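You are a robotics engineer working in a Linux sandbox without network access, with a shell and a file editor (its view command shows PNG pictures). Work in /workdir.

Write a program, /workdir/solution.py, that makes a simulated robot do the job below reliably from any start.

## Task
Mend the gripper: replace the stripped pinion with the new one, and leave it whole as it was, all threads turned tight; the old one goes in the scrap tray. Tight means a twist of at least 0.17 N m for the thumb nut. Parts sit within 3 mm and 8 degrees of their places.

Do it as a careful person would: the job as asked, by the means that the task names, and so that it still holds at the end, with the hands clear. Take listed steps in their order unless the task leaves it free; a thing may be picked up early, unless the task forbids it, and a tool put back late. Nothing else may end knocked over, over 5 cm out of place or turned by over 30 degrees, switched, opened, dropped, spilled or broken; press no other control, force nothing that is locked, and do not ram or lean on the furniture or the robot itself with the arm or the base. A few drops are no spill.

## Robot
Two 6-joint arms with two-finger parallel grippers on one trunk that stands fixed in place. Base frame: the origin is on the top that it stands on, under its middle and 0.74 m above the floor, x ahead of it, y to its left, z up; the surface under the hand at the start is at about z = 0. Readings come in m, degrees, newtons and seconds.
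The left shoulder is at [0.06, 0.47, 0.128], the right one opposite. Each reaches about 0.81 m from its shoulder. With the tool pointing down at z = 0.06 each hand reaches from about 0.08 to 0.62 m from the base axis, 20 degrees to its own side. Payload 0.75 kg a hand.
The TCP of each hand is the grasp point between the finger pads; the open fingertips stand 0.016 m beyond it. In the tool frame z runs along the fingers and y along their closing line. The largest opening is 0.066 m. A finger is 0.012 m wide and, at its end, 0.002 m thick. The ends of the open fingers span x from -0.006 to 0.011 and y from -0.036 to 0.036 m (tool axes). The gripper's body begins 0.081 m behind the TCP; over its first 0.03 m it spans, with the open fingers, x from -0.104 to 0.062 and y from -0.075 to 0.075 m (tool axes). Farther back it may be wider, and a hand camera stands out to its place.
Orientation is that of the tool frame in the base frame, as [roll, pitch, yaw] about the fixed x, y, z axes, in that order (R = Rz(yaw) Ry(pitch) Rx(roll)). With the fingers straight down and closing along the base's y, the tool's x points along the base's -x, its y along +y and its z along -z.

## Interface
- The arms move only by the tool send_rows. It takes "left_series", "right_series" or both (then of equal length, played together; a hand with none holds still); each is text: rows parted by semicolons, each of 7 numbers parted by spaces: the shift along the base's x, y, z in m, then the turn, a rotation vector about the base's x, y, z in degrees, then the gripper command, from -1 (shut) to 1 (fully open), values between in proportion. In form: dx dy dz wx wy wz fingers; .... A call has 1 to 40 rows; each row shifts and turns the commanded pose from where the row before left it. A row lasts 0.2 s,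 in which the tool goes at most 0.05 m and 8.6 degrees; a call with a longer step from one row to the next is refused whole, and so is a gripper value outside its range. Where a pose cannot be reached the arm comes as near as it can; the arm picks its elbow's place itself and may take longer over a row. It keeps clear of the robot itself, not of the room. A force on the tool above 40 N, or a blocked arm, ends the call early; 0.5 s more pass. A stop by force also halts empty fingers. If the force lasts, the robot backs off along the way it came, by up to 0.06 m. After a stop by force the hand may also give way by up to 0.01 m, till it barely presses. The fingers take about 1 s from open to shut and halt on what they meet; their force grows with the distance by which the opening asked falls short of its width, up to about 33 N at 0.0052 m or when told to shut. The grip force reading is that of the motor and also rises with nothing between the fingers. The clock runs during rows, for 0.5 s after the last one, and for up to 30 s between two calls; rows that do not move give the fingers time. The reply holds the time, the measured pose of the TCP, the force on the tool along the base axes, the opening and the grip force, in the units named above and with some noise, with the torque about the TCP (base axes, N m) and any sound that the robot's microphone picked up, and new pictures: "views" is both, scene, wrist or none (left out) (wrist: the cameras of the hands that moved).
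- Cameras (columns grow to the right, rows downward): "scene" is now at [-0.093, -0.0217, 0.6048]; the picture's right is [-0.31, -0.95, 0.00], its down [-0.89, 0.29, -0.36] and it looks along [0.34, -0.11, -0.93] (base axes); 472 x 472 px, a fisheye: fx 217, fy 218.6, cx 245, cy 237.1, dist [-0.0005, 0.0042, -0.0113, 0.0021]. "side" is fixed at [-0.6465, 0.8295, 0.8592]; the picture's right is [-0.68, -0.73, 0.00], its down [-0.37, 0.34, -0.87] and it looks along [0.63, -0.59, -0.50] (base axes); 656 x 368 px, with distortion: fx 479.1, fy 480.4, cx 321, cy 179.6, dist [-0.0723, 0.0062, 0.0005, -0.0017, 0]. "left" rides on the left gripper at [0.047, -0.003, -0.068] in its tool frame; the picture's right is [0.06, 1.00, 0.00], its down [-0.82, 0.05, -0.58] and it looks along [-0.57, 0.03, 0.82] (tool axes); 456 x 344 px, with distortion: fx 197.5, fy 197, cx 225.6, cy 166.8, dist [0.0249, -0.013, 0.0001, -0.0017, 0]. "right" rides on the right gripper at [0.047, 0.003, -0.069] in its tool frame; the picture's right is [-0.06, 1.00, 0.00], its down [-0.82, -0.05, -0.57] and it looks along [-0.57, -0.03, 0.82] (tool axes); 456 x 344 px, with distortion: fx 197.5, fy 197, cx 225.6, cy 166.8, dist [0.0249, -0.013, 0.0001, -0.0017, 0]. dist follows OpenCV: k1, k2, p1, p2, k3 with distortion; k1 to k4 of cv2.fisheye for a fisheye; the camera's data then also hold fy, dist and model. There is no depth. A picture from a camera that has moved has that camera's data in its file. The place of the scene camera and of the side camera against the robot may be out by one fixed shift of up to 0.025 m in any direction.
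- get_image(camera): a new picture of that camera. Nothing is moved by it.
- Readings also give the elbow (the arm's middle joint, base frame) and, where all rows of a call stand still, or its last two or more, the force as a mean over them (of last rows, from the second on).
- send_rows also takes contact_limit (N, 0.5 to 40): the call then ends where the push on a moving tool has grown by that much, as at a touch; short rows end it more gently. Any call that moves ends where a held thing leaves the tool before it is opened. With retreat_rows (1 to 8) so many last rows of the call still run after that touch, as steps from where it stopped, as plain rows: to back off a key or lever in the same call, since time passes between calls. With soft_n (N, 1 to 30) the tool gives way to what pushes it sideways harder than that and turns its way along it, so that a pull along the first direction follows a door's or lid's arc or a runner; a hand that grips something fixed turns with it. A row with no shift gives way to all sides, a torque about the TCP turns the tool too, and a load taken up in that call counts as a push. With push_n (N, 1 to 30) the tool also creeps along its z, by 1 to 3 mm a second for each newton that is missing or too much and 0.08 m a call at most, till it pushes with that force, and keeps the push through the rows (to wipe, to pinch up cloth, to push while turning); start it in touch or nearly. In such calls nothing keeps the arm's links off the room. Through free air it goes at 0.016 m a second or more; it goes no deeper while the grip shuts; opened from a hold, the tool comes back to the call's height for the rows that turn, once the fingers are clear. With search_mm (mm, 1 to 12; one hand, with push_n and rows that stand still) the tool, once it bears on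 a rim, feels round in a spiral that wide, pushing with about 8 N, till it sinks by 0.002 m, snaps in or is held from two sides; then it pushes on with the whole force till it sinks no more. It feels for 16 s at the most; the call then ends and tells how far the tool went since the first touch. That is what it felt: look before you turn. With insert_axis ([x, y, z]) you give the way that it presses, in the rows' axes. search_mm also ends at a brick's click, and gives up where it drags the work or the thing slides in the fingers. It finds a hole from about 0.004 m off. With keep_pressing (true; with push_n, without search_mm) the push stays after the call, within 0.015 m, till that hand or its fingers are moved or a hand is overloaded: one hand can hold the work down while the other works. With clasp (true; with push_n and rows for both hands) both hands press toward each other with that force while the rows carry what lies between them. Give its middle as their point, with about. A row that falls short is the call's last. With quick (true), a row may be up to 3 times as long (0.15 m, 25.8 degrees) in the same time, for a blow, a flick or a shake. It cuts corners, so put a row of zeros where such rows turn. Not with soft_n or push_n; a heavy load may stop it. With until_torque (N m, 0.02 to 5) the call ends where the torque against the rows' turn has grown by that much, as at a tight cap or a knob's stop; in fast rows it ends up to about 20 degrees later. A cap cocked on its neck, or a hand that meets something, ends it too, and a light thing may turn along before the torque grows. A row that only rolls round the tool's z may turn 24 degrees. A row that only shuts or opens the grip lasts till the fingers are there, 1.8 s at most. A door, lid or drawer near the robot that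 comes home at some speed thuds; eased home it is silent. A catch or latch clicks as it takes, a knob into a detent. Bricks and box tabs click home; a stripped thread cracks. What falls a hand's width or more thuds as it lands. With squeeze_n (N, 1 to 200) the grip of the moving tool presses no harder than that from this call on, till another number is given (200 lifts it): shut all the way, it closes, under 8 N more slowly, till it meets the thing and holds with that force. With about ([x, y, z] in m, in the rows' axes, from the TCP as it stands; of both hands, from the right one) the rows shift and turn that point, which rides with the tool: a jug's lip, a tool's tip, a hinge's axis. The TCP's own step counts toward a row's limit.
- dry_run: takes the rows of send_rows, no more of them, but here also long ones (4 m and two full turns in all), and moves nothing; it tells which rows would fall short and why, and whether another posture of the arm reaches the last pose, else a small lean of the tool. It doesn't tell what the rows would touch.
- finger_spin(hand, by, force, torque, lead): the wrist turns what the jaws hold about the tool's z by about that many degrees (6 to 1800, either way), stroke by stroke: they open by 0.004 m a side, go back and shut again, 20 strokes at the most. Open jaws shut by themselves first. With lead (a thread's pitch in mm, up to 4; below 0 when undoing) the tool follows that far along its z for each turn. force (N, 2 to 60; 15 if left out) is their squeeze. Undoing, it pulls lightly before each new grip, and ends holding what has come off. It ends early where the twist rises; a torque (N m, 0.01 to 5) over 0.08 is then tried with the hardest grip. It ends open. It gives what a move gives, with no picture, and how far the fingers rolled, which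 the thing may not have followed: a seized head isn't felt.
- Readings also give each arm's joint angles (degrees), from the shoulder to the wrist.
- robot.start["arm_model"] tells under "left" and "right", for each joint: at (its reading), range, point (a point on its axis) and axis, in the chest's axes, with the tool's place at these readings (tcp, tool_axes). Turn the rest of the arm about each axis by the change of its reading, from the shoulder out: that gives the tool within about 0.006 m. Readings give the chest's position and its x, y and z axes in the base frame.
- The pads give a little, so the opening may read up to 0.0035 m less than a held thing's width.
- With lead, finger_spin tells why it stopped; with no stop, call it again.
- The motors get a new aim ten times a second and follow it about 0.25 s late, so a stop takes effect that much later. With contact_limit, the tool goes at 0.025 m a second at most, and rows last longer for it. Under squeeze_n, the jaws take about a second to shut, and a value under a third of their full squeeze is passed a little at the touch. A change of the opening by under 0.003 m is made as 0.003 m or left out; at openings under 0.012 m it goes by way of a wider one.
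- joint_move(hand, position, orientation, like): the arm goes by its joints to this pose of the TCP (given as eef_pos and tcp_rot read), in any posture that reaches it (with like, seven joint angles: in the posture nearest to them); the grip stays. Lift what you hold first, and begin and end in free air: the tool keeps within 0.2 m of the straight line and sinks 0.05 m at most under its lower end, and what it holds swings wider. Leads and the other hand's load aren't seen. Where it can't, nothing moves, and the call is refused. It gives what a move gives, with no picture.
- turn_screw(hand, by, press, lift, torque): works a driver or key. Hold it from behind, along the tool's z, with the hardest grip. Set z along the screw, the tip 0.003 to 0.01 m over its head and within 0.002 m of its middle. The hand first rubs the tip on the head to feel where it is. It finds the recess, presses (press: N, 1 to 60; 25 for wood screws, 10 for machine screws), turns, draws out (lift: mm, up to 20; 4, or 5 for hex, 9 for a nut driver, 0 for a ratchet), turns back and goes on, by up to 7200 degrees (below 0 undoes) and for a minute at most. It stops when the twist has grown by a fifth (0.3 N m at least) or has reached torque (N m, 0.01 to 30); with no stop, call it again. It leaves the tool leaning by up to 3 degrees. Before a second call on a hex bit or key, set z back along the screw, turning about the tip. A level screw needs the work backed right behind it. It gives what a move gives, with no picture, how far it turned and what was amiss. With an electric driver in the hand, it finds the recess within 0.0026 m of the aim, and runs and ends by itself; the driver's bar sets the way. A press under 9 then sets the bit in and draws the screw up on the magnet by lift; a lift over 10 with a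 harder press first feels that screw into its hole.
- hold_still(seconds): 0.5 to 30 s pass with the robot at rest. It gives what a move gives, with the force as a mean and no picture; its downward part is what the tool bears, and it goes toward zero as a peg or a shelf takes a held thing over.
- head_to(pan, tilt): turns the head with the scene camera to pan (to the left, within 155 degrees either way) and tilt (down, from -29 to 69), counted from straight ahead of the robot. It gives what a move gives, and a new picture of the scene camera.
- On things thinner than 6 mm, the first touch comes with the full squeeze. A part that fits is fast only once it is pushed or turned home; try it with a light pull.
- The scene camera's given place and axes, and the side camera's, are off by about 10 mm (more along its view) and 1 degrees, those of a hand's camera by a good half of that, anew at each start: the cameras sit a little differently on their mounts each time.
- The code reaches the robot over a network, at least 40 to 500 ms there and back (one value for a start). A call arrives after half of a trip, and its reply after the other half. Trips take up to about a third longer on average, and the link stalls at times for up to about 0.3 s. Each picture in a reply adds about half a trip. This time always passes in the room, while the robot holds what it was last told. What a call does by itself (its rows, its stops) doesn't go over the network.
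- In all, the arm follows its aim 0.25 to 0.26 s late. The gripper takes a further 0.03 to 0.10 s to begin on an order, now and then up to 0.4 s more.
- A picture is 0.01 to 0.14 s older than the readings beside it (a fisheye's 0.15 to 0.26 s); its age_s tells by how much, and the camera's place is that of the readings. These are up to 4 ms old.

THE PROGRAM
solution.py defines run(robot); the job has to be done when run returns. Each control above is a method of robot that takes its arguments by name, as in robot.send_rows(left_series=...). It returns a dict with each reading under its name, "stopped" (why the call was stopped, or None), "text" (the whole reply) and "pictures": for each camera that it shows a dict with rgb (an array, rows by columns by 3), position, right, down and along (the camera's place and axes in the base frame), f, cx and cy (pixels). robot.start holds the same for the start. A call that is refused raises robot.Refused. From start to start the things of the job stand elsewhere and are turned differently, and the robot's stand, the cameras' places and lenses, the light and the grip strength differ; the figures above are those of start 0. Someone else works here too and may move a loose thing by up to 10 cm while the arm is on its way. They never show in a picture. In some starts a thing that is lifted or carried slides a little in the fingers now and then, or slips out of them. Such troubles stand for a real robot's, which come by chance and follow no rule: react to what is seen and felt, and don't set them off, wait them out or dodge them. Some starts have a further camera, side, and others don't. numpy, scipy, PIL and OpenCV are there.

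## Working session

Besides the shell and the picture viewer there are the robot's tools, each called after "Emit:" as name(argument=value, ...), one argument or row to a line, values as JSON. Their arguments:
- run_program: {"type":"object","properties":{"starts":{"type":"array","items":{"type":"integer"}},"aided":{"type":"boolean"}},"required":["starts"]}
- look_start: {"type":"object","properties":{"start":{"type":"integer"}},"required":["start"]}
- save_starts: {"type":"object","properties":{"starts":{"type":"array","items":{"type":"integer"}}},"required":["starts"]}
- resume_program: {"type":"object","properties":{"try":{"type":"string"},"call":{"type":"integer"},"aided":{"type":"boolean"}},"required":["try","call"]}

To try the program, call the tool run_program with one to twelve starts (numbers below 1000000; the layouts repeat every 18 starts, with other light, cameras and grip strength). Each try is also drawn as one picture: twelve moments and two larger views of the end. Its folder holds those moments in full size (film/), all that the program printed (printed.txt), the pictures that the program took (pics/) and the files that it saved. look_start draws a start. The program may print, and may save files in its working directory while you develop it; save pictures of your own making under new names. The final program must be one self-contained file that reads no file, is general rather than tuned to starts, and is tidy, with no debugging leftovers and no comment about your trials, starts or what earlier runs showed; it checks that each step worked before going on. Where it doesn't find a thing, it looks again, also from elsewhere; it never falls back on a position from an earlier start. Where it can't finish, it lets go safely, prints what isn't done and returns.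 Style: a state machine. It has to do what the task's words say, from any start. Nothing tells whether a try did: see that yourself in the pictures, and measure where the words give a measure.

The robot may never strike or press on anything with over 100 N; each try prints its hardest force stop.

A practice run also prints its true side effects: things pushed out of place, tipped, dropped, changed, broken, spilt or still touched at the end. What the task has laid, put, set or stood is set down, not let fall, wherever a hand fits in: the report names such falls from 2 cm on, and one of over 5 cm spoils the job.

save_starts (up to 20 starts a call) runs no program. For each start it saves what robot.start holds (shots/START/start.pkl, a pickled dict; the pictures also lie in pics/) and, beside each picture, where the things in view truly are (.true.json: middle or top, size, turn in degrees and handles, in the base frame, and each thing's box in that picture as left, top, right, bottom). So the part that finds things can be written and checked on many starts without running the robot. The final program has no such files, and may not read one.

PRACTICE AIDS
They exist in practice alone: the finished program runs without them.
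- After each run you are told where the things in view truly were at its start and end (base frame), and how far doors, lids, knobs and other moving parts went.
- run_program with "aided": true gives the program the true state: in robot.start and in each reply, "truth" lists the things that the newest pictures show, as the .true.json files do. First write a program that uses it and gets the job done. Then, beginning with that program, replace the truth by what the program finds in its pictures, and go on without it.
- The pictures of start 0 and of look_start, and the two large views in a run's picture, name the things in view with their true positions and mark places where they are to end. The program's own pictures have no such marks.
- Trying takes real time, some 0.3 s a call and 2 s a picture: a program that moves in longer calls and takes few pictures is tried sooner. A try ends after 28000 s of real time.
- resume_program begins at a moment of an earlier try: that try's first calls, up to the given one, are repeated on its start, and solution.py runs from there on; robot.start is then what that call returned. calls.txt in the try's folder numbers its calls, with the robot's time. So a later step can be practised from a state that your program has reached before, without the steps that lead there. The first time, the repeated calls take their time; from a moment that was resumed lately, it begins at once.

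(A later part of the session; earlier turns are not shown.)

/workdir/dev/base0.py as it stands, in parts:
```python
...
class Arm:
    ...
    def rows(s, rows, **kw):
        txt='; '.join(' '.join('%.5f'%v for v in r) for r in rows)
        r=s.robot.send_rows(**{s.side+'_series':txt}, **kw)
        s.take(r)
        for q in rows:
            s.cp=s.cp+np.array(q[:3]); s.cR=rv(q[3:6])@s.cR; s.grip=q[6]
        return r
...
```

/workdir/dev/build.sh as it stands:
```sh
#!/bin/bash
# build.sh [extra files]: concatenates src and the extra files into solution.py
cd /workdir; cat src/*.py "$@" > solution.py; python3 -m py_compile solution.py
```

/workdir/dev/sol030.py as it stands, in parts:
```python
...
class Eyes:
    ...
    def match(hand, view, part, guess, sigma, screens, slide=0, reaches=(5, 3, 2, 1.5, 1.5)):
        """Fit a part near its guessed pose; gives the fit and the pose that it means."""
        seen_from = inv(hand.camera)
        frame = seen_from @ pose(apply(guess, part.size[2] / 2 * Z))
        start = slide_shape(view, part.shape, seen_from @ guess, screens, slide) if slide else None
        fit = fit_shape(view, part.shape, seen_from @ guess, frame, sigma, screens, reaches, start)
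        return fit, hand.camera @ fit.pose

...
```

Emit:
run_program(
  starts=[606,607,608,609,610,611,612,613,614,615,616,617],
  aided=true,
)

```text
start 606: the program ran to its end; ended at 2482 s after 1410 calls; force stops 0; side effects: none; picture: runs/031_start606/film.png
truly, at the start (base frame, m): new pinion middle [0.07, 0.24, 0.01], turned 91.0 degrees; bridge plate middle [0.14, 0.03, 0.11], turned -90.0 degrees; thumb nut middle [0.104, 0.03, 0.124], turned -90.0 degrees; thumb nut middle [0.176, 0.03, 0.124], turned -90.0 degrees; scrap tray top [0.076, -0.236, 0.004], turned -113.0 degrees; leaflet middle [0.377, -0.021, 0.133], turned -79.0 degrees; peg stand middle [0.16, 0.27, 0.012], turned -90.0 degrees; scrap tray middle [0.076, -0.236, 0.016], turned -113.0 degrees
truly, at the end (base frame, m): new pinion middle [0.14, 0.03, 0.084], turned 90.0 degrees; bridge plate middle [0.14, 0.031, 0.11], turned -90.0 degrees; thumb nut middle [0.104, 0.03, 0.125], turned -79.0 degrees; thumb nut middle [0.176, 0.03, 0.125], turned -86.0 degrees; stripped pinion middle [0.076, -0.234, 0.014], turned -50.0 degrees; scrap tray top [0.076, -0.236, 0.004], turned -113.0 degrees; peg stand middle [0.16, 0.27, 0.012], turned -90.0 degrees; scrap tray middle [0.076, -0.236, 0.016], turned -113.0 degrees; light switch rocker middle [0.586, -0.486, 0.453], turned to 7.0 degrees (shut -7.0, open 7.0); second light switch rocker middle [0.586, -0.513, 0.453], turned to 7.0 degrees (shut -7.0, open 7.0)
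truly, parts that move: light switch rocker turns from -7 (shut) to 7 (open) degrees: 7 at the start, 7 to 7 on the way, 7 at the end; second light switch rocker turns from -7 (shut) to 7 (open) degrees: 7 at the start, 7 to 7 on the way, 7 at the end
FOUND far  peak 0.11 free 0.06 net 0.04
FOUND near peak 0.11 free 0.07 net 0.04
LEFT far  peak 0.30 free 0.06 net 0.24
LEFT near peak 0.33 free 0.07 net 0.25
left 0 looks 161 calls 1410 real 2120 cpu 77

start 607: the program ran to its end; ended at 3098 s after 1452 calls; force stops 0; side effects: none; picture: runs/031_start607/film.png
truly, at the start (base frame, m): new pinion middle [0.274, 0.192, 0.01], turned -156.0 degrees; bridge plate middle [0.19, -0.02, 0.11], turned -90.0 degrees; thumb nut middle [0.154, -0.02, 0.124], turned -90.0 degrees; thumb nut middle [0.226, -0.02, 0.124], turned -90.0 degrees; scrap tray top [0.104, -0.241, 0.004], turned -93.0 degrees; leaflet middle [0.497, -0.055, 0.133], turned -81.0 degrees; peg stand middle [0.21, 0.22, 0.012], turned -90.0 degrees; scrap tray middle [0.104, -0.241, 0.016], turned -93.0 degrees
truly, at the end (base frame, m): new pinion middle [0.19, -0.02, 0.084], turned -116.0 degrees; bridge plate middle [0.19, -0.019, 0.11], turned -90.0 degrees; thumb nut middle [0.154, -0.02, 0.125], turned -50.0 degrees; thumb nut middle [0.226, -0.02, 0.125], turned -57.0 degrees; stripped pinion middle [0.102, -0.24, 0.014], turned -130.0 degrees; scrap tray top [0.104, -0.241, 0.004], turned -93.0 degrees; peg stand middle [0.21, 0.22, 0.012], turned -90.0 degrees; scrap tray middle [0.104, -0.241, 0.016], turned -93.0 degrees; light switch rocker middle [0.636, -0.536, 0.453], turned to 7.0 degrees (shut -7.0, open 7.0); second light switch rocker middle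 [0.636, -0.563, 0.453], turned to 7.0 degrees (shut -7.0, open 7.0)
truly, parts that move: light switch rocker turns from -7 (shut) to 7 (open) degrees: 7 at the start, 7 to 7 on the way, 7 at the end; second light switch rocker turns from -7 (shut) to 7 (open) degrees: 7 at the start, 7 to 7 on the way, 7 at the end
FOUND far  peak 0.12 free 0.06 net 0.05
FOUND near peak 0.14 free 0.05 net 0.07
LEFT far  peak 0.29 free 0.04 net 0.25
LEFT near peak 0.37 free 0.05 net 0.30
left 0 looks 169 calls 1452 real 2534 cpu 84

start 608: the program ran to its end; ended at 2649 s after 1438 calls; force stops 0; side effects: none; picture: runs/031_start608/film.png
truly, at the start (base frame, m): new pinion middle [0.172, 0.264, 0.01], turned 22.0 degrees; bridge plate middle [0.14, -0.07, 0.11], turned -90.0 degrees; thumb nut middle [0.104, -0.07, 0.124], turned -90.0 degrees; thumb nut middle [0.176, -0.07, 0.124], turned -90.0 degrees; scrap tray top [0.048, -0.27, 0.004], turned -86.0 degrees; light switch rocker middle [0.586, -0.586, 0.453], turned to 7.0 degrees (shut -7.0, open 7.0); second light switch rocker middle [0.586, -0.613, 0.453], turned to 7.0 degrees (shut -7.0, open 7.0); scrap tray middle [0.048, -0.27, 0.016], turned -86.0 degrees; leaflet middle [0.339, 0.021, 0.133], turned -98.0 degrees
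truly, at the end (base frame, m): new pinion middle [0.14, -0.07, 0.084], turned -167.0 degrees; brass bush middle [0.14, -0.07, 0.1], turned -109.0 degrees; bridge plate middle [0.141, -0.069, 0.11], turned -90.0 degrees; thumb nut middle [0.104, -0.07, 0.125], turned -78.0 degrees; thumb nut middle [0.176, -0.07, 0.125], turned -172.0 degrees; stripped pinion middle [0.047, -0.269, 0.014], turned -69.0 degrees; scrap tray top [0.048, -0.27, 0.004], turned -86.0 degrees; scrap tray middle [0.048, -0.27, 0.016], turned -86.0 degrees; peg stand middle [0.16, 0.17, 0.012], turned -90.0 degrees; light switch rocker middle [0.586, -0.586, 0.453], turned to 7.0 degrees (shut -7.0, open 7.0); second light switch rocker middle [0.586, -0.613, 0.453], turned to 7.0 degrees (shut -7.0, open 7.0)
truly, parts that move: light switch rocker turns from -7 (shut) to 7 (open) degrees: 7 at the start, 7 to 7 on the way, 7 at the end; second light switch rocker turns from -7 (shut) to 7 (open) degrees: 7 at the start, 7 to 7 on the way, 7 at the end
FOUND far  peak 0.13 free 0.06 net 0.06
FOUND near peak 0.13 free 0.04 net 0.08
LEFT far  peak 0.32 free 0.06 net 0.24
LEFT near peak 0.33 free 0.06 net 0.27
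left 0 looks 169 calls 1438 real 2344 cpu 202

start 609: the program ran to its end; ended at 2203 s after 1315 calls; force stops 0; side effects: none; picture: runs/031_start609/film.png
truly, at the start (base frame, m): new pinion middle [0.229, 0.228, 0.01], turned -108.0 degrees; bridge plate middle [0.14, -0.07, 0.11], turned -90.0 degrees; thumb nut middle [0.104, -0.07, 0.124], turned -90.0 degrees; thumb nut middle [0.176, -0.07, 0.124], turned -90.0 degrees; scrap tray top [0.04, -0.23, 0.004], turned -114.0 degrees; leaflet middle [0.417, -0.05, 0.133], turned -81.0 degrees; light switch rocker middle [0.586, -0.586, 0.453], turned to 7.0 degrees (shut -7.0, open 7.0); second light switch rocker middle [0.586, -0.613, 0.453], turned to 7.0 degrees (shut -7.0, open 7.0); scrap tray middle [0.04, -0.23, 0.016], turned -114.0 degrees
truly, at the end (base frame, m): new pinion middle [0.14, -0.07, 0.084], turned -64.0 degrees; bridge plate middle [0.14, -0.07, 0.11], turned -90.0 degrees; thumb nut middle [0.104, -0.07, 0.124], turned -78.0 degrees; thumb nut middle [0.176, -0.07, 0.125], turned -52.0 degrees; stripped pinion middle [0.038, -0.234, 0.014], turned -48.0 degrees; scrap tray top [0.04, -0.229, 0.004], turned -114.0 degrees; peg stand middle [0.16, 0.17, 0.012], turned -90.0 degrees; light switch rocker middle [0.586, -0.586, 0.453], turned to 7.0 degrees (shut -7.0, open 7.0); scrap tray middle [0.04, -0.229, 0.016], turned -114.0 degrees; second light switch rocker middle [0.586, -0.613, 0.453], turned to 7.0 degrees (shut -7.0, open 7.0)
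truly, parts that move: light switch rocker turns from -7 (shut) to 7 (open) degrees: 7 at the start, 7 to 7 on the way, 7 at the end; second light switch rocker turns from -7 (shut) to 7 (open) degrees: 7 at the start, 7 to 7 on the way, 7 at the end
FOUND far  peak 0.12 free 0.05 net 0.07
FOUND near peak 0.12 free 0.09 net 0.03
LEFT far  peak 0.35 free 0.07 net 0.28
LEFT near peak 0.33 free 0.08 net 0.24
left 0 looks 161 calls 1315 real 1932 cpu 67

start 610: the program ran to its end; ended at 2479 s after 1398 calls; force stops 0; side effects: none; picture: runs/031_start610/film.png
truly, at the start (base frame, m): new pinion middle [0.314, 0.184, 0.01], turned -168.0 degrees; bridge plate middle [0.19, -0.02, 0.11], turned -90.0 degrees; thumb nut middle [0.154, -0.02, 0.124], turned -90.0 degrees; thumb nut middle [0.226, -0.02, 0.124], turned -90.0 degrees; stripped pinion middle [0.19, -0.02, 0.084], turned -90.0 degrees; scrap tray top [0.175, -0.232, 0.004], turned -98.0 degrees; leaflet middle [0.409, -0.104, 0.133], turned -85.0 degrees; peg stand middle [0.21, 0.22, 0.012], turned -90.0 degrees; scrap tray middle [0.175, -0.232, 0.016], turned -98.0 degrees
truly, at the end (base frame, m): new pinion middle [0.19, -0.02, 0.084], turned 116.0 degrees; bridge plate middle [0.191, -0.021, 0.11], turned -91.0 degrees; thumb nut middle [0.154, -0.02, 0.125], turned -122.0 degrees; thumb nut middle [0.226, -0.02, 0.125], turned -98.0 degrees; stripped pinion middle [0.178, -0.233, 0.014], turned -131.0 degrees; scrap tray top [0.176, -0.232, 0.004], turned -98.0 degrees; scrap tray middle [0.176, -0.232, 0.016], turned -98.0 degrees; peg stand middle [0.21, 0.22, 0.012], turned -90.0 degrees; leaflet middle [0.409, -0.104, 0.133], turned -85.0 degrees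; light switch rocker middle [0.636, -0.536, 0.453], turned to 7.0 degrees (shut -7.0, open 7.0); second light switch rocker middle [0.636, -0.563, 0.453], turned to 7.0 degrees (shut -7.0, open 7.0)
truly, parts that move: light switch rocker turns from -7 (shut) to 7 (open) degrees: 7 at the start, 7 to 7 on the way, 7 at the end; second light switch rocker turns from -7 (shut) to 7 (open) degrees: 7 at the start, 7 to 7 on the way, 7 at the end
FOUND far  peak 0.13 free 0.07 net 0.05
FOUND near peak 0.12 free 0.07 net 0.05
fit: the fixture isn't seen
LEFT far  peak 0.47 free 0.06 net 0.38
LEFT near peak 0.36 free 0.04 net 0.32
left 0 looks 168 calls 1398 real 2152 cpu 80

start 611: the program ran to its end; ended at 2547 s after 1418 calls; force stops 0; side effects: none; picture: runs/031_start611/film.png
truly, at the start (base frame, m): new pinion middle [0.284, 0.333, 0.01], turned -128.0 degrees; bridge plate middle [0.19, 0.03, 0.11], turned -90.0 degrees; thumb nut middle [0.154, 0.03, 0.124], turned -90.0 degrees; thumb nut middle [0.226, 0.03, 0.124], turned -90.0 degrees; stripped pinion middle [0.19, 0.03, 0.084], turned -90.0 degrees; scrap tray top [0.182, -0.272, 0.004], turned -103.0 degrees; leaflet middle [0.488, 0.039, 0.133], turned -91.0 degrees; peg stand middle [0.21, 0.27, 0.012], turned -90.0 degrees; scrap tray middle [0.182, -0.272, 0.016], turned -103.0 degrees
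truly, at the end (base frame, m): new pinion middle [0.19, 0.03, 0.084], turned -167.0 degrees; bridge plate middle [0.191, 0.031, 0.11], turned -90.0 degrees; thumb nut middle [0.154, 0.03, 0.125], turned -50.0 degrees; thumb nut middle [0.226, 0.03, 0.125], turned -55.0 degrees; stripped pinion middle [0.18, -0.269, 0.014], turned -47.0 degrees; scrap tray top [0.182, -0.272, 0.004], turned -103.0 degrees; peg stand middle [0.21, 0.27, 0.012], turned -90.0 degrees; scrap tray middle [0.182, -0.272, 0.016], turned -103.0 degrees; light switch rocker middle [0.636, -0.486, 0.453], turned to 7.0 degrees (shut -7.0, open 7.0); second light switch rocker middle [0.636, -0.513, 0.453], turned to 7.0 degrees (shut -7.0, open 7.0)
truly, parts that move: light switch rocker turns from -7 (shut) to 7 (open) degrees: 7 at the start, 7 to 7 on the way, 7 at the end; second light switch rocker turns from -7 (shut) to 7 (open) degrees: 7 at the start, 7 to 7 on the way, 7 at the end
FOUND far  peak 0.12 free 0.06 net 0.06
FOUND near peak 0.13 free 0.06 net 0.06
park: the right arm was stopped: stopped (right hand): the held thing left the tool; the commanded pose is now the measured one
LEFT far  peak 0.34 free 0.07 net 0.26
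LEFT near peak 0.36 free 0.07 net 0.28
left 0 looks 169 calls 1418 real 2140 cpu 95

start 612: the program ran to its end; ended at 2571 s after 1424 calls; force stops 0; side effects: none; picture: runs/031_start612/film.png
truly, at the start (base frame, m): new pinion middle [0.196, 0.231, 0.01], turned -20.0 degrees; bridge plate middle [0.14, -0.07, 0.11], turned -90.0 degrees; thumb nut middle [0.104, -0.07, 0.124], turned -90.0 degrees; thumb nut middle [0.176, -0.07, 0.124], turned -90.0 degrees; stripped pinion middle [0.14, -0.07, 0.084], turned -90.0 degrees; scrap tray top [0.082, -0.23, 0.004], turned -118.0 degrees; light switch rocker middle [0.586, -0.586, 0.453], turned to 7.0 degrees (shut -7.0, open 7.0); second light switch rocker middle [0.586, -0.613, 0.453], turned to 7.0 degrees (shut -7.0, open 7.0)
truly, at the end (base frame, m): new pinion middle [0.14, -0.07, 0.084], turned -65.0 degrees; bridge plate middle [0.14, -0.069, 0.11], turned -90.0 degrees; thumb nut middle [0.104, -0.07, 0.125], turned -79.0 degrees; thumb nut middle [0.176, -0.07, 0.125], turned -53.0 degrees; stripped pinion middle [0.083, -0.23, 0.014], turned -21.0 degrees; scrap tray top [0.082, -0.23, 0.004], turned -118.0 degrees; scrap tray middle [0.082, -0.23, 0.016], turned -118.0 degrees; peg stand middle [0.16, 0.17, 0.012], turned -90.0 degrees; light switch rocker middle [0.586, -0.586, 0.453], turned to 7.0 degrees (shut -7.0, open 7.0); second light switch rocker middle [0.586, -0.613, 0.453], turned to 7.0 degrees (shut -7.0, open 7.0)
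truly, parts that move: light switch rocker turns from -7 (shut) to 7 (open) degrees: 7 at the start, 7 to 7 on the way, 7 at the end; second light switch rocker turns from -7 (shut) to 7 (open) degrees: 7 at the start, 7 to 7 on the way, 7 at the end
FOUND far  peak 0.12 free 0.08 net 0.03
FOUND near peak 0.12 free 0.04 net 0.08
pick_up: the bush isn't where it was
LEFT far  peak 0.34 free 0.07 net 0.24
LEFT near peak 0.32 free 0.03 net 0.28
left 0 looks 178 calls 1424 real 2242 cpu 78

start 613: the program ran to its end; ended at 2398 s after 1341 calls; force stops 0; side effects: none; picture: runs/031_start613/film.png
truly, at the start (base frame, m): new pinion middle [0.26, 0.109, 0.01], turned -78.0 degrees; bridge plate middle [0.14, 0.03, 0.11], turned -90.0 degrees; thumb nut middle [0.104, 0.03, 0.124], turned -90.0 degrees; thumb nut middle [0.176, 0.03, 0.124], turned -90.0 degrees; scrap tray top [0.153, -0.272, 0.004], turned -56.0 degrees; leaflet middle [0.44, 0.159, 0.133], turned -102.0 degrees; scrap tray middle [0.153, -0.272, 0.016], turned -56.0 degrees; peg stand middle [0.16, 0.27, 0.012], turned -90.0 degrees
truly, at the end (base frame, m): new pinion middle [0.14, 0.03, 0.084], turned -66.0 degrees; bridge plate middle [0.141, 0.03, 0.11], turned -90.0 degrees; thumb nut middle [0.104, 0.03, 0.125], turned 135.0 degrees; thumb nut middle [0.176, 0.03, 0.125], turned -50.0 degrees; stripped pinion middle [0.156, -0.273, 0.014], turned -49.0 degrees; scrap tray top [0.153, -0.271, 0.004], turned -56.0 degrees; scrap tray middle [0.153, -0.271, 0.016], turned -56.0 degrees; peg stand middle [0.16, 0.27, 0.012], turned -90.0 degrees; light switch rocker middle [0.586, -0.486, 0.453], turned to 7.0 degrees (shut -7.0, open 7.0); leaflet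 middle [0.44, 0.159, 0.133], turned -102.0 degrees; second light switch rocker middle [0.586, -0.513, 0.453], turned to 7.0 degrees (shut -7.0, open 7.0)
truly, parts that move: light switch rocker turns from -7 (shut) to 7 (open) degrees: 7 at the start, 7 to 7 on the way, 7 at the end; second light switch rocker turns from -7 (shut) to 7 (open) degrees: 7 at the start, 7 to 7 on the way, 7 at the end
FOUND far  peak 0.13 free 0.07 net 0.05
FOUND near peak 0.12 free 0.06 net 0.06
LEFT far  peak 0.38 free 0.06 net 0.30
LEFT near peak 0.38 free 0.06 net 0.31
left 0 looks 161 calls 1341 real 2039 cpu 69

start 614: the program ran to its end; ended at 2947 s after 1443 calls; force stops 0; side effects: none; picture: runs/031_start614/film.png
truly, at the start (base frame, m): new pinion middle [0.291, 0.056, 0.017], turned 42.0 degrees; bridge plate middle [0.19, -0.02, 0.11], turned -90.0 degrees; thumb nut middle [0.154, -0.02, 0.124], turned -90.0 degrees; thumb nut middle [0.226, -0.02, 0.124], turned -90.0 degrees; stripped pinion middle [0.19, -0.02, 0.084], turned -90.0 degrees; scrap tray top [0.103, -0.177, 0.004], turned -121.0 degrees; peg stand middle [0.274, 0.108, 0.012], turned -106.0 degrees; leaflet middle [0.49, 0.022, 0.133], turned -98.0 degrees; scrap tray middle [0.103, -0.177, 0.016], turned -121.0 degrees
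truly, at the end (base frame, m): new pinion middle [0.19, -0.02, 0.084], turned 168.0 degrees; bridge plate middle [0.191, -0.02, 0.11], turned -90.0 degrees; thumb nut middle [0.154, -0.02, 0.125], turned -47.0 degrees; thumb nut middle [0.226, -0.02, 0.125], turned -56.0 degrees; stripped pinion middle [0.103, -0.174, 0.014], turned -155.0 degrees; scrap tray top [0.104, -0.176, 0.004], turned -121.0 degrees; scrap tray middle [0.104, -0.176, 0.016], turned -121.0 degrees; peg stand middle [0.274, 0.108, 0.012], turned -106.0 degrees; light switch rocker middle [0.636, -0.536, 0.453], turned to 7.0 degrees (shut -7.0, open 7.0); second light switch rocker middle [0.636, -0.563, 0.453], turned to 7.0 degrees (shut -7.0, open 7.0)
truly, parts that move: light switch rocker turns from -7 (shut) to 7 (open) degrees: 7 at the start, 7 to 7 on the way, 7 at the end; second light switch rocker turns from -7 (shut) to 7 (open) degrees: 7 at the start, 7 to 7 on the way, 7 at the end
FOUND far  peak 0.09 free 0.05 net 0.04
FOUND near peak 0.12 free 0.06 net 0.05
LEFT far  peak 0.33 free 0.05 net 0.27
LEFT near peak 0.37 free 0.07 net 0.29
left 0 looks 181 calls 1443 real 2616 cpu 102

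start 615: the program ran to its end; ended at 2478 s after 1359 calls; force stops 0; side effects: none; picture: runs/031_start615/film.png
truly, at the start (base frame, m): new pinion middle [0.286, 0.071, 0.01], turned 100.0 degrees; bridge plate middle [0.19, -0.02, 0.11], turned -90.0 degrees; thumb nut middle [0.154, -0.02, 0.124], turned -90.0 degrees; thumb nut middle [0.226, -0.02, 0.124], turned -90.0 degrees; scrap tray top [0.3, -0.323, 0.004], turned -98.0 degrees; leaflet middle [0.49, -0.075, 0.133], turned -94.0 degrees; scrap tray middle [0.3, -0.323, 0.016], turned -98.0 degrees; peg stand middle [0.21, 0.22, 0.012], turned -90.0 degrees
truly, at the end (base frame, m): new pinion middle [0.19, -0.02, 0.084], turned -13.0 degrees; brass bush middle [0.19, -0.02, 0.1], turned -34.0 degrees; bridge plate middle [0.189, -0.02, 0.11], turned -90.0 degrees; thumb nut middle [0.154, -0.02, 0.125], turned -50.0 degrees; thumb nut middle [0.226, -0.02, 0.125], turned -30.0 degrees; stripped pinion middle [0.3, -0.321, 0.014], turned -35.0 degrees; scrap tray top [0.3, -0.323, 0.004], turned -98.0 degrees; scrap tray middle [0.3, -0.323, 0.016], turned -98.0 degrees; peg stand middle [0.21, 0.22, 0.012], turned -90.0 degrees; light switch rocker middle [0.636, -0.536, 0.453], turned to 7.0 degrees (shut -7.0, open 7.0); second light switch rocker middle [0.636, -0.563, 0.453], turned to 7.0 degrees (shut -7.0, open 7.0)
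truly, parts that move: light switch rocker turns from -7 (shut) to 7 (open) degrees: 7 at the start, 7 to 7 on the way, 7 at the end; second light switch rocker turns from -7 (shut) to 7 (open) degrees: 7 at the start, 7 to 7 on the way, 7 at the end
FOUND far  peak 0.11 free 0.07 net 0.03
FOUND near peak 0.13 free 0.08 net 0.05
LEFT far  peak 0.34 free 0.05 net 0.28
LEFT near peak 0.36 free 0.04 net 0.31
left 0 looks 163 calls 1359 real 2083 cpu 79

start 616: the program ran to its end; ended at 2678 s after 1438 calls; force stops 0; side effects: none; picture: runs/031_start616/film.png
truly, at the start (base frame, m): new pinion middle [0.238, 0.217, 0.01], turned 164.0 degrees; bridge plate middle [0.14, 0.03, 0.11], turned -90.0 degrees; thumb nut middle [0.104, 0.03, 0.124], turned -90.0 degrees; thumb nut middle [0.176, 0.03, 0.124], turned -90.0 degrees; stripped pinion middle [0.14, 0.03, 0.084], turned -90.0 degrees; scrap tray top [0.152, -0.21, 0.004], turned -116.0 degrees; leaflet middle [0.392, 0.046, 0.133], turned -87.0 degrees; peg stand middle [0.16, 0.27, 0.012], turned -90.0 degrees; scrap tray middle [0.152, -0.21, 0.016], turned -116.0 degrees
truly, at the end (base frame, m): new pinion middle [0.14, 0.03, 0.084], turned -64.0 degrees; brass bush middle [0.14, 0.03, 0.1], turned -17.0 degrees; bridge plate middle [0.14, 0.031, 0.11], turned -90.0 degrees; thumb nut middle [0.104, 0.03, 0.125], turned -113.0 degrees; thumb nut middle [0.176, 0.03, 0.125], turned 22.0 degrees; stripped pinion middle [0.155, -0.209, 0.014], turned -49.0 degrees; scrap tray top [0.152, -0.21, 0.004], turned -116.0 degrees; peg stand middle [0.16, 0.27, 0.012], turned -90.0 degrees; scrap tray middle [0.152, -0.21, 0.016], turned -116.0 degrees; light switch rocker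 middle [0.586, -0.486, 0.453], turned to 7.0 degrees (shut -7.0, open 7.0); second light switch rocker middle [0.586, -0.513, 0.453], turned to 7.0 degrees (shut -7.0, open 7.0); leaflet middle [0.392, 0.046, 0.133], turned -87.0 degrees
truly, parts that move: light switch rocker turns from -7 (shut) to 7 (open) degrees: 7 at the start, 7 to 7 on the way, 7 at the end; second light switch rocker turns from -7 (shut) to 7 (open) degrees: 7 at the start, 7 to 7 on the way, 7 at the end
FOUND far  peak 0.11 free 0.06 net 0.05
FOUND near peak 0.09 free 0.05 net 0.04
LEFT far  peak 0.38 free 0.06 net 0.32
LEFT near peak 0.38 free 0.06 net 0.31
left 0 looks 169 calls 1438 real 2278 cpu 81

start 617: the program ran to its end; ended at 2947 s after 1415 calls; force stops 0; side effects: none; picture: runs/031_start617/film.png
truly, at the start (base frame, m): new pinion middle [0.232, 0.005, 0.01], turned -78.0 degrees; bridge plate middle [0.14, 0.03, 0.11], turned -90.0 degrees; thumb nut middle [0.104, 0.03, 0.124], turned -90.0 degrees; thumb nut middle [0.176, 0.03, 0.124], turned -90.0 degrees; stripped pinion middle [0.14, 0.03, 0.084], turned -90.0 degrees; scrap tray top [0.151, -0.142, 0.004], turned -80.0 degrees; leaflet middle [0.382, -0.055, 0.133], turned -87.0 degrees; scrap tray middle [0.151, -0.142, 0.016], turned -80.0 degrees; peg stand middle [0.16, 0.27, 0.012], turned -90.0 degrees
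truly, at the end (base frame, m): new pinion middle [0.14, 0.03, 0.084], turned 114.0 degrees; bridge plate middle [0.14, 0.031, 0.11], turned -90.0 degrees; thumb nut middle [0.104, 0.03, 0.125], turned 174.0 degrees; thumb nut middle [0.176, 0.03, 0.125], turned -51.0 degrees; stripped pinion middle [0.153, -0.138, 0.014], turned -80.0 degrees; scrap tray top [0.151, -0.142, 0.004], turned -80.0 degrees; peg stand middle [0.16, 0.27, 0.012], turned -90.0 degrees; light switch rocker middle [0.586, -0.486, 0.453], turned to 7.0 degrees (shut -7.0, open 7.0); second light switch rocker middle [0.586, -0.513, 0.453], turned to 7.0 degrees (shut -7.0, open 7.0); scrap tray middle [0.151, -0.142, 0.016], turned -80.0 degrees; leaflet middle [0.382, -0.055, 0.133], turned -87.0 degrees
truly, parts that move: light switch rocker turns from -7 (shut) to 7 (open) degrees: 7 at the start, 7 to 7 on the way, 7 at the end; second light switch rocker turns from -7 (shut) to 7 (open) degrees: 7 at the start, 7 to 7 on the way, 7 at the end
FOUND far  peak 0.13 free 0.07 net 0.05
FOUND near peak 0.11 free 0.06 net 0.04
pick_up: the new pinion isn't where it was
LEFT far  peak 0.31 free 0.07 net 0.24
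LEFT near peak 0.31 free 0.07 net 0.24
left 0 looks 164 calls 1415 real 2420 cpu 95
```

```bash
cd /workdir; cp dev/sol030.py solution.py; grep -B42 -A25 "TROUBLE fit" runs/031_start610/log.txt | grep -v truth | cut -c1-180
```

```text
    track  True [((0.66), np.int64(382)), ((0.6), np.int64(292)), ((0.55), np.int64(279))] 3 err [-16.66   2.34  -4.81] [ 2.74 -2.7  -4.83] 0.1s
    see_again far thumb nut True [((0.87), np.int64(149))] 1 at [  83.85 -142.53    1.85] tilt 9.9 yaw 59.1 0.1s
    t 1446.3 r p [  73.6 -139.3  116.8] r [ -1.6  -7.7 -17.6] gap 38.9 gf 0.1 F [0.0, 5.1, 1.9] tw 0.01 q5 102.0 
    t 1449.1 r p [  78.4 -141.1   68.6] r [ -2.3  -9.6 -17.3] gap 38.9 gf 0.1 F [0.1, -0.8, 1.6] tw 0.06 q5 103.8 
  look 109 right t 1449.1
    track  False [((0.78), np.int64(75)), ((0.78), np.int64(75))] 2 err [-16.66   2.34  -4.81] [ 2.74 -2.7  -4.83] 0.1s
    see_again far thumb nut True [((0.85), np.int64(148))] 1 at [  79.63 -141.1    -1.94] tilt 6.4 yaw 59.3 0.1s
    t 1450.7 r p [  78.3 -141.1   68.6] r [ -2.3  -9.6 -17.3] gap 38.9 gf 0.0 F [0.4, -0.7, 2.1] tw 0.04 q5 103.8 
    t 1453.5 r p [  75.  -138.9   38.4] r [ -1.3  -6.3 -17.3] gap 38.9 gf 0.0 F [-1.4, 0.7, -0.4] tw -0.02 q5 101.5 
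  look 110 right t 1453.5
    track  False [((0.79), np.int64(22)), ((0.79), np.int64(22))] 2 err [-16.66   2.34  -4.81] [ 2.74 -2.7  -4.83] 0.1s
    see_again far thumb nut True [((0.87), np.int64(152))] 1 at [  74.43 -140.51   -2.81] tilt 0.8 yaw 59.6 0.1s
    t 1455.1 r p [  75.1 -138.9   38.4] r [ -1.3  -6.3 -17.2] gap 38.9 gf 0.0 F [-0.9, 1.1, 0.6] tw 0.00 q5 101.4 
    t 1457.3 r p [  73.7 -141.    19.6] r [  0.4  -0.8 -17.1] gap 38.9 gf 0.0 F [-1.2, 1.6, -0.5] tw 0.04 q5 94.8 
  look 111 right t 1457.3
    track  False [(0.0, 0), (0.0, 0)] 2 err [-16.66   2.34  -4.81] [ 2.74 -2.7  -4.83] 0.0s
    see_again far thumb nut True [((0.73), np.int64(127))] 1 at [  70.56 -141.12   -3.96] tilt 0.6 yaw 59.5 0.1s
    t 1460.3 r p [  72.3 -140.6   18.6] r [ -0.3  -0.4 -16.7] gap 38.9 gf 0.0 F [-0.8, -7.8, -0.8] tw 0.02 q5 94.2 
    t 1462.9 r p [  70.5 -141.5   16.6] r [ -0.5  -0.3 -17.2] gap 38.9 gf 0.2 F [-0.1, 1.6, 0.6] tw 0.02 q5 94.9 
    t 1464.8 r p [  70.6 -141.5   16.6] r [ -0.5  -0.3 -17.1] gap 23.0 gf 33.3 F [-1.0, 0.3, 1.1] tw 0.03 q5 94.8 
STATE 38 lift far thumb nut seat t 1464.8 calls 820
    t 1466.4 r p [  71.4 -141.7   20.5] r [ -0.9  -0.5 -17.2] gap 23.0 gf 33.6 F [0.1, 0.9, -9.5] tw -0.04 q5 95.0 
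    t 1468.1 r p [  71.3 -140.5   24.9] r [ -0.8  -0.5 -17.2] gap 23.0 gf 32.8 F [0.1, 2.5, -10.4] tw -0.03 q5 95.1 
    t 1470.3 r p [  71.5 -140.9   43.4] r [ -1.1  -0.7 -17.2] gap 23.0 gf 33.1 F [0.0, -2.7, -6.2] tw 0.02 q5 95.4 
STATE 39 carry far thumb nut seat t 1470.3 calls 823
  look 112 right t 1470.3
    see_hold far thumb nut True [((0.71), np.int64(90))] 1 hold [ 0.41  0.07 20.15] [ -0.37   0.06 -76.55] 0.0s
STATE 40 fit far thumb nut seat t 1470.3 calls 824
    t 1471.4 r p [  71.5 -140.4   43.6] r [ -1.   -0.6 -17.1] gap 23.0 gf 33.2 F [-0.2, 8.9, 0.4] tw 0.02 q5 95.3 
    t 1473.9 r p [  72.4 -140.3  123.4] r [ -1.   -0.8 -17. ] gap 23.0 gf 33.1 F [0.7, 1.7, -2.9] tw 0.03 q5 95.7 
    t 1476.3 r p [  72.4 -140.8  203.3] r [ -1.1  -0.6 -16.9] gap 23.0 gf 32.5 F [0.0, -0.8, -5.8] tw 0.00 q5 95.9 
    t 1478.6 r p [155.8 -86.  206.3] r [-0.7 -0.4 -9.7] gap 23.0 gf 32.6 F [2.2, 8.3, 4.3] tw 0.00 q5 77.8 
    t 1481.0 r p [236.3 -32.8 205. ] r [-0.2 -0.4 -3. ] gap 23.0 gf 33.3 F [0.7, -0.2, 0.2] tw -0.05 q5 63.9 
    t 1482.9 r p [237.6 -31.6 190.7] r [-0.1 -0.3 -2.5] gap 23.0 gf 32.6 F [5.7, 14.0, 5.6] tw -0.07 q5 63.3 
  look 113 right t 1482.9
    track  False [((0.2), np.int64(70)), ((0.19), np.int64(268)), ((0.18), np.int64(226))] 19 err [-16.66   2.34  -4.81] [ 2.74 -2.7  -4.83] 3.0s
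TROUBLE fit Trouble("the fixture isn't seen")
STATE 41 recover far thumb nut seat t 1482.9 calls 831
    t 1487.6 r p [254.5 -34.5 194.9] r [-2.8  2.3  2.4] gap 23.0 gf 33.0 F [1.0, 5.1, 0.5] tw -0.01 q5 63.3 
    t 1489.5 r p [254.5 -34.  206. ] r [-2.7  2.3  2.4] gap 23.0 gf 32.7 F [3.5, 7.6, 5.3] tw -0.02 q5 63.3 
    t 1490.3 r p [254.5 -34.2 206.1] r [-2.8  2.3  2.4] gap 23.0 gf 32.6 F [-4.3, -9.7, -8.6] tw 0.00 q5 63.3 
STATE 42 carry far thumb nut seat t 1490.3 calls 834
  look 114 right t 1490.3
    track  True [((0.48), np.int64(558)), ((0.26), np.int64(289)), ((0.25), np.int64(248))] 4 err [-0.19 -0.37 -0.97] [ 4.13  0.98 -1.08] 0.5s
    see_hold far thumb nut True [((0.7), np.int64(89))] 1 hold [ 0.49  0.11 20.2 ] [ -0.68   0.23 -76.46] 0.0s
STATE 43 fit far thumb nut seat t 1490.3 calls 835
    t 1491.8 r p [254.3 -34.5 205.4] r [1.4 3.3 1.4] gap 23.0 gf 32.8 F [-3.9, -8.8, -6.4] tw 0.01 q5 63.3 
    t 1494.5 r p [237.6 -31.8 200.2] r [ -0.9  -0.3 -32.3] gap 23.0 gf 33.0 F [6.9, 20.7, 5.8] tw -0.02 q5 99.9 
    t 1496.1 r p [238.  -33.  190.4] r [ -0.4  -0.5 -32.7] gap 23.0 gf 32.9 F [-1.5, -1.1, -4.2] tw -0.05 q5 100.3 
  look 115 right t 1496.1
    track  True [((0.75), np.int64(677))] 1 err [ 0.92 -1.63 -0.82] [ 4.01  0.86 -3.09] 0.1s
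    see_hold far thumb nut True [((0.72), np.int64(92))] 1 hold [ 0.47  0.11 20.25] [ -0.84   0.1  -76.32] 0.0s
    t 1499.1 r p [237.3 -31.  161.7] r [ -0.9  -0.1 -32.3] gap 23.0 gf 32.5 F [0.4, 2.3, 0.0] tw -0.04 q5 98.4 
  look 116 right t 1499.1
    track  True [((0.73), np.int64(570))] 1 err [ 1.53 -1.41 -1.35] [ 3.44  1.   -3.63] 0.1s
    see_hold far thumb nut True [((0.68), np.int64(88))] 1 hold [ 0.85  0.11 19.77] [ -1.22   0.3  -76.18] 0.0s
    t 1501.5 r p [238.7 -33.3 148.8] r [ -1.   -0.8 -32.4] gap 23.0 gf 33.0 F [3.7, 6.1, -1.1] tw -0.04 q5 98.2 
  look 117 right t 1501.5
```

```bash
cd /workdir; cat > dev/near.py <<'EOF'
import re,glob,sys,numpy as np,collections
for run in sorted(sum((glob.glob(f'/workdir/runs/{r}_*') for r in sys.argv[1:]),[])):
    cur=None; rows=[]
    for l in open(run+'/log.txt'):
        if l.startswith('STATE'):
            w=l.split(); t=float(w[-3])
            if cur: cur['d']=t-cur['t']; rows.append(cur)
            cur=dict(s=w[2],p=' '.join(w[3:-5]),t=t,F=0,sup=1,err=0)
        m=re.match(r'\s+t [\d.]+ (\w) p .* F \[(.*?)\]',l)
        if m and cur: cur['F']=max(cur['F'],np.linalg.norm(eval(m.group(2))))
        m=re.match(r'\s+track  True \[\(\(([\d.]+)\).* err \[(.*?)\]',l)
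        if m and cur and cur['s'] in('fit','screw','unscrew','take_off','tighten','release'): cur['sup']=min(cur['sup'],float(m.group(1)))
    lim=dict(fit=100,pick_up=100,register=130,unscrew=260,screw=380,tighten=50,park=90,scrap=90,take_off=50,release=20,lift=30)
    print(run[-8:],'Fmax %.0f'%max(r['F'] for r in rows),max(rows,key=lambda r:r['F'])['s'],'sup %.2f'%min(r['sup'] for r in rows),[f"{r['s']} {r['p'][:9]} {r['d']:.0f}" for r in rows if r['d']>lim.get(r['s'],1e9)], 'parks',sum(r['s']=='park' for r in rows)-4)
EOF
python3 dev/near.py 029 031
```

```text
start504 Fmax 38 fit sup 0.59 [] parks 0
start505 Fmax 34 unscrew sup 0.53 ['pick_up near thum 221'] parks 0
start506 Fmax 31 register sup 0.58 ['register far thumb 147'] parks 1
start507 Fmax 32 unscrew sup 0.55 [] parks 1
start508 Fmax 31 unscrew sup 0.53 ['pick_up bush 157'] parks 0
start514 Fmax 33 fit sup 0.61 [] parks 0
start518 Fmax 32 release sup 0.55 [] parks 5
start519 Fmax 33 unscrew sup 0.58 [] parks 0
start522 Fmax 38 fit sup 0.55 ['fit new pinio 256'] parks 0
start532 Fmax 33 register sup 0.49 ['register far thumb 416'] parks 0
start536 Fmax 31 fit sup 0.58 [] parks 0
start537 Fmax 33 fit sup 0.58 [] parks 0
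start606 Fmax 32 screw sup 0.60 ['register far thumb 195', 'park far thumb 140', 'release near thum 213'] parks 0
start607 Fmax 33 unscrew sup 0.55 ['register far thumb 225', 'park far thumb 169', 'pick_up bush 158', 'screw far thumb 429', 'screw near thum 381', 'release near thum 260'] parks 0
start608 Fmax 35 fit sup 0.51 ['register far thumb 370', 'park far thumb 139', 'release near thum 212'] parks 0
start609 Fmax 31 fit sup 0.61 ['register far thumb 175', 'park far thumb 134', 'release near thum 204'] parks 0
start610 Fmax 32 unscrew sup 0.60 ['register far thumb 191', 'park far thumb 137', 'release near thum 210'] parks 0
start611 Fmax 32 fit sup 0.52 ['register far thumb 185', 'park far thumb 142', 'release near thum 221'] parks 1
start612 Fmax 38 fit sup 0.57 ['register far thumb 181', 'park far thumb 142', 'release near thum 224'] parks 1
start613 Fmax 29 unscrew sup 0.59 ['register far thumb 181', 'park far thumb 144', 'release near thum 214'] parks 0
start614 Fmax 31 unscrew sup 0.53 ['register far thumb 239', 'park far thumb 164', 'fit new pinio 176', 'release near thum 261'] parks 1
start615 Fmax 31 register sup 0.59 ['register far thumb 237', 'park far thumb 141', 'release near thum 214'] parks 0
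start616 Fmax 32 unscrew sup 0.54 ['register far thumb 189', 'park far thumb 146', 'pick_up bush 156', 'release near thum 222'] parks 0
start617 Fmax 32 unscrew sup 0.56 ['register far thumb 207', 'unscrew far thumb 267', 'park far thumb 161', 'release near thum 252'] parks 0
```

```bash
cd /workdir; dev/build.sh; cmp solution.py dev/sol030.py && echo same; python3 dev/unused.py; tail -5 solution.py
```

```text
same
[] 1837
[]
            self.rest(self.hand)


def run(robot):
    Job(robot).run()
```

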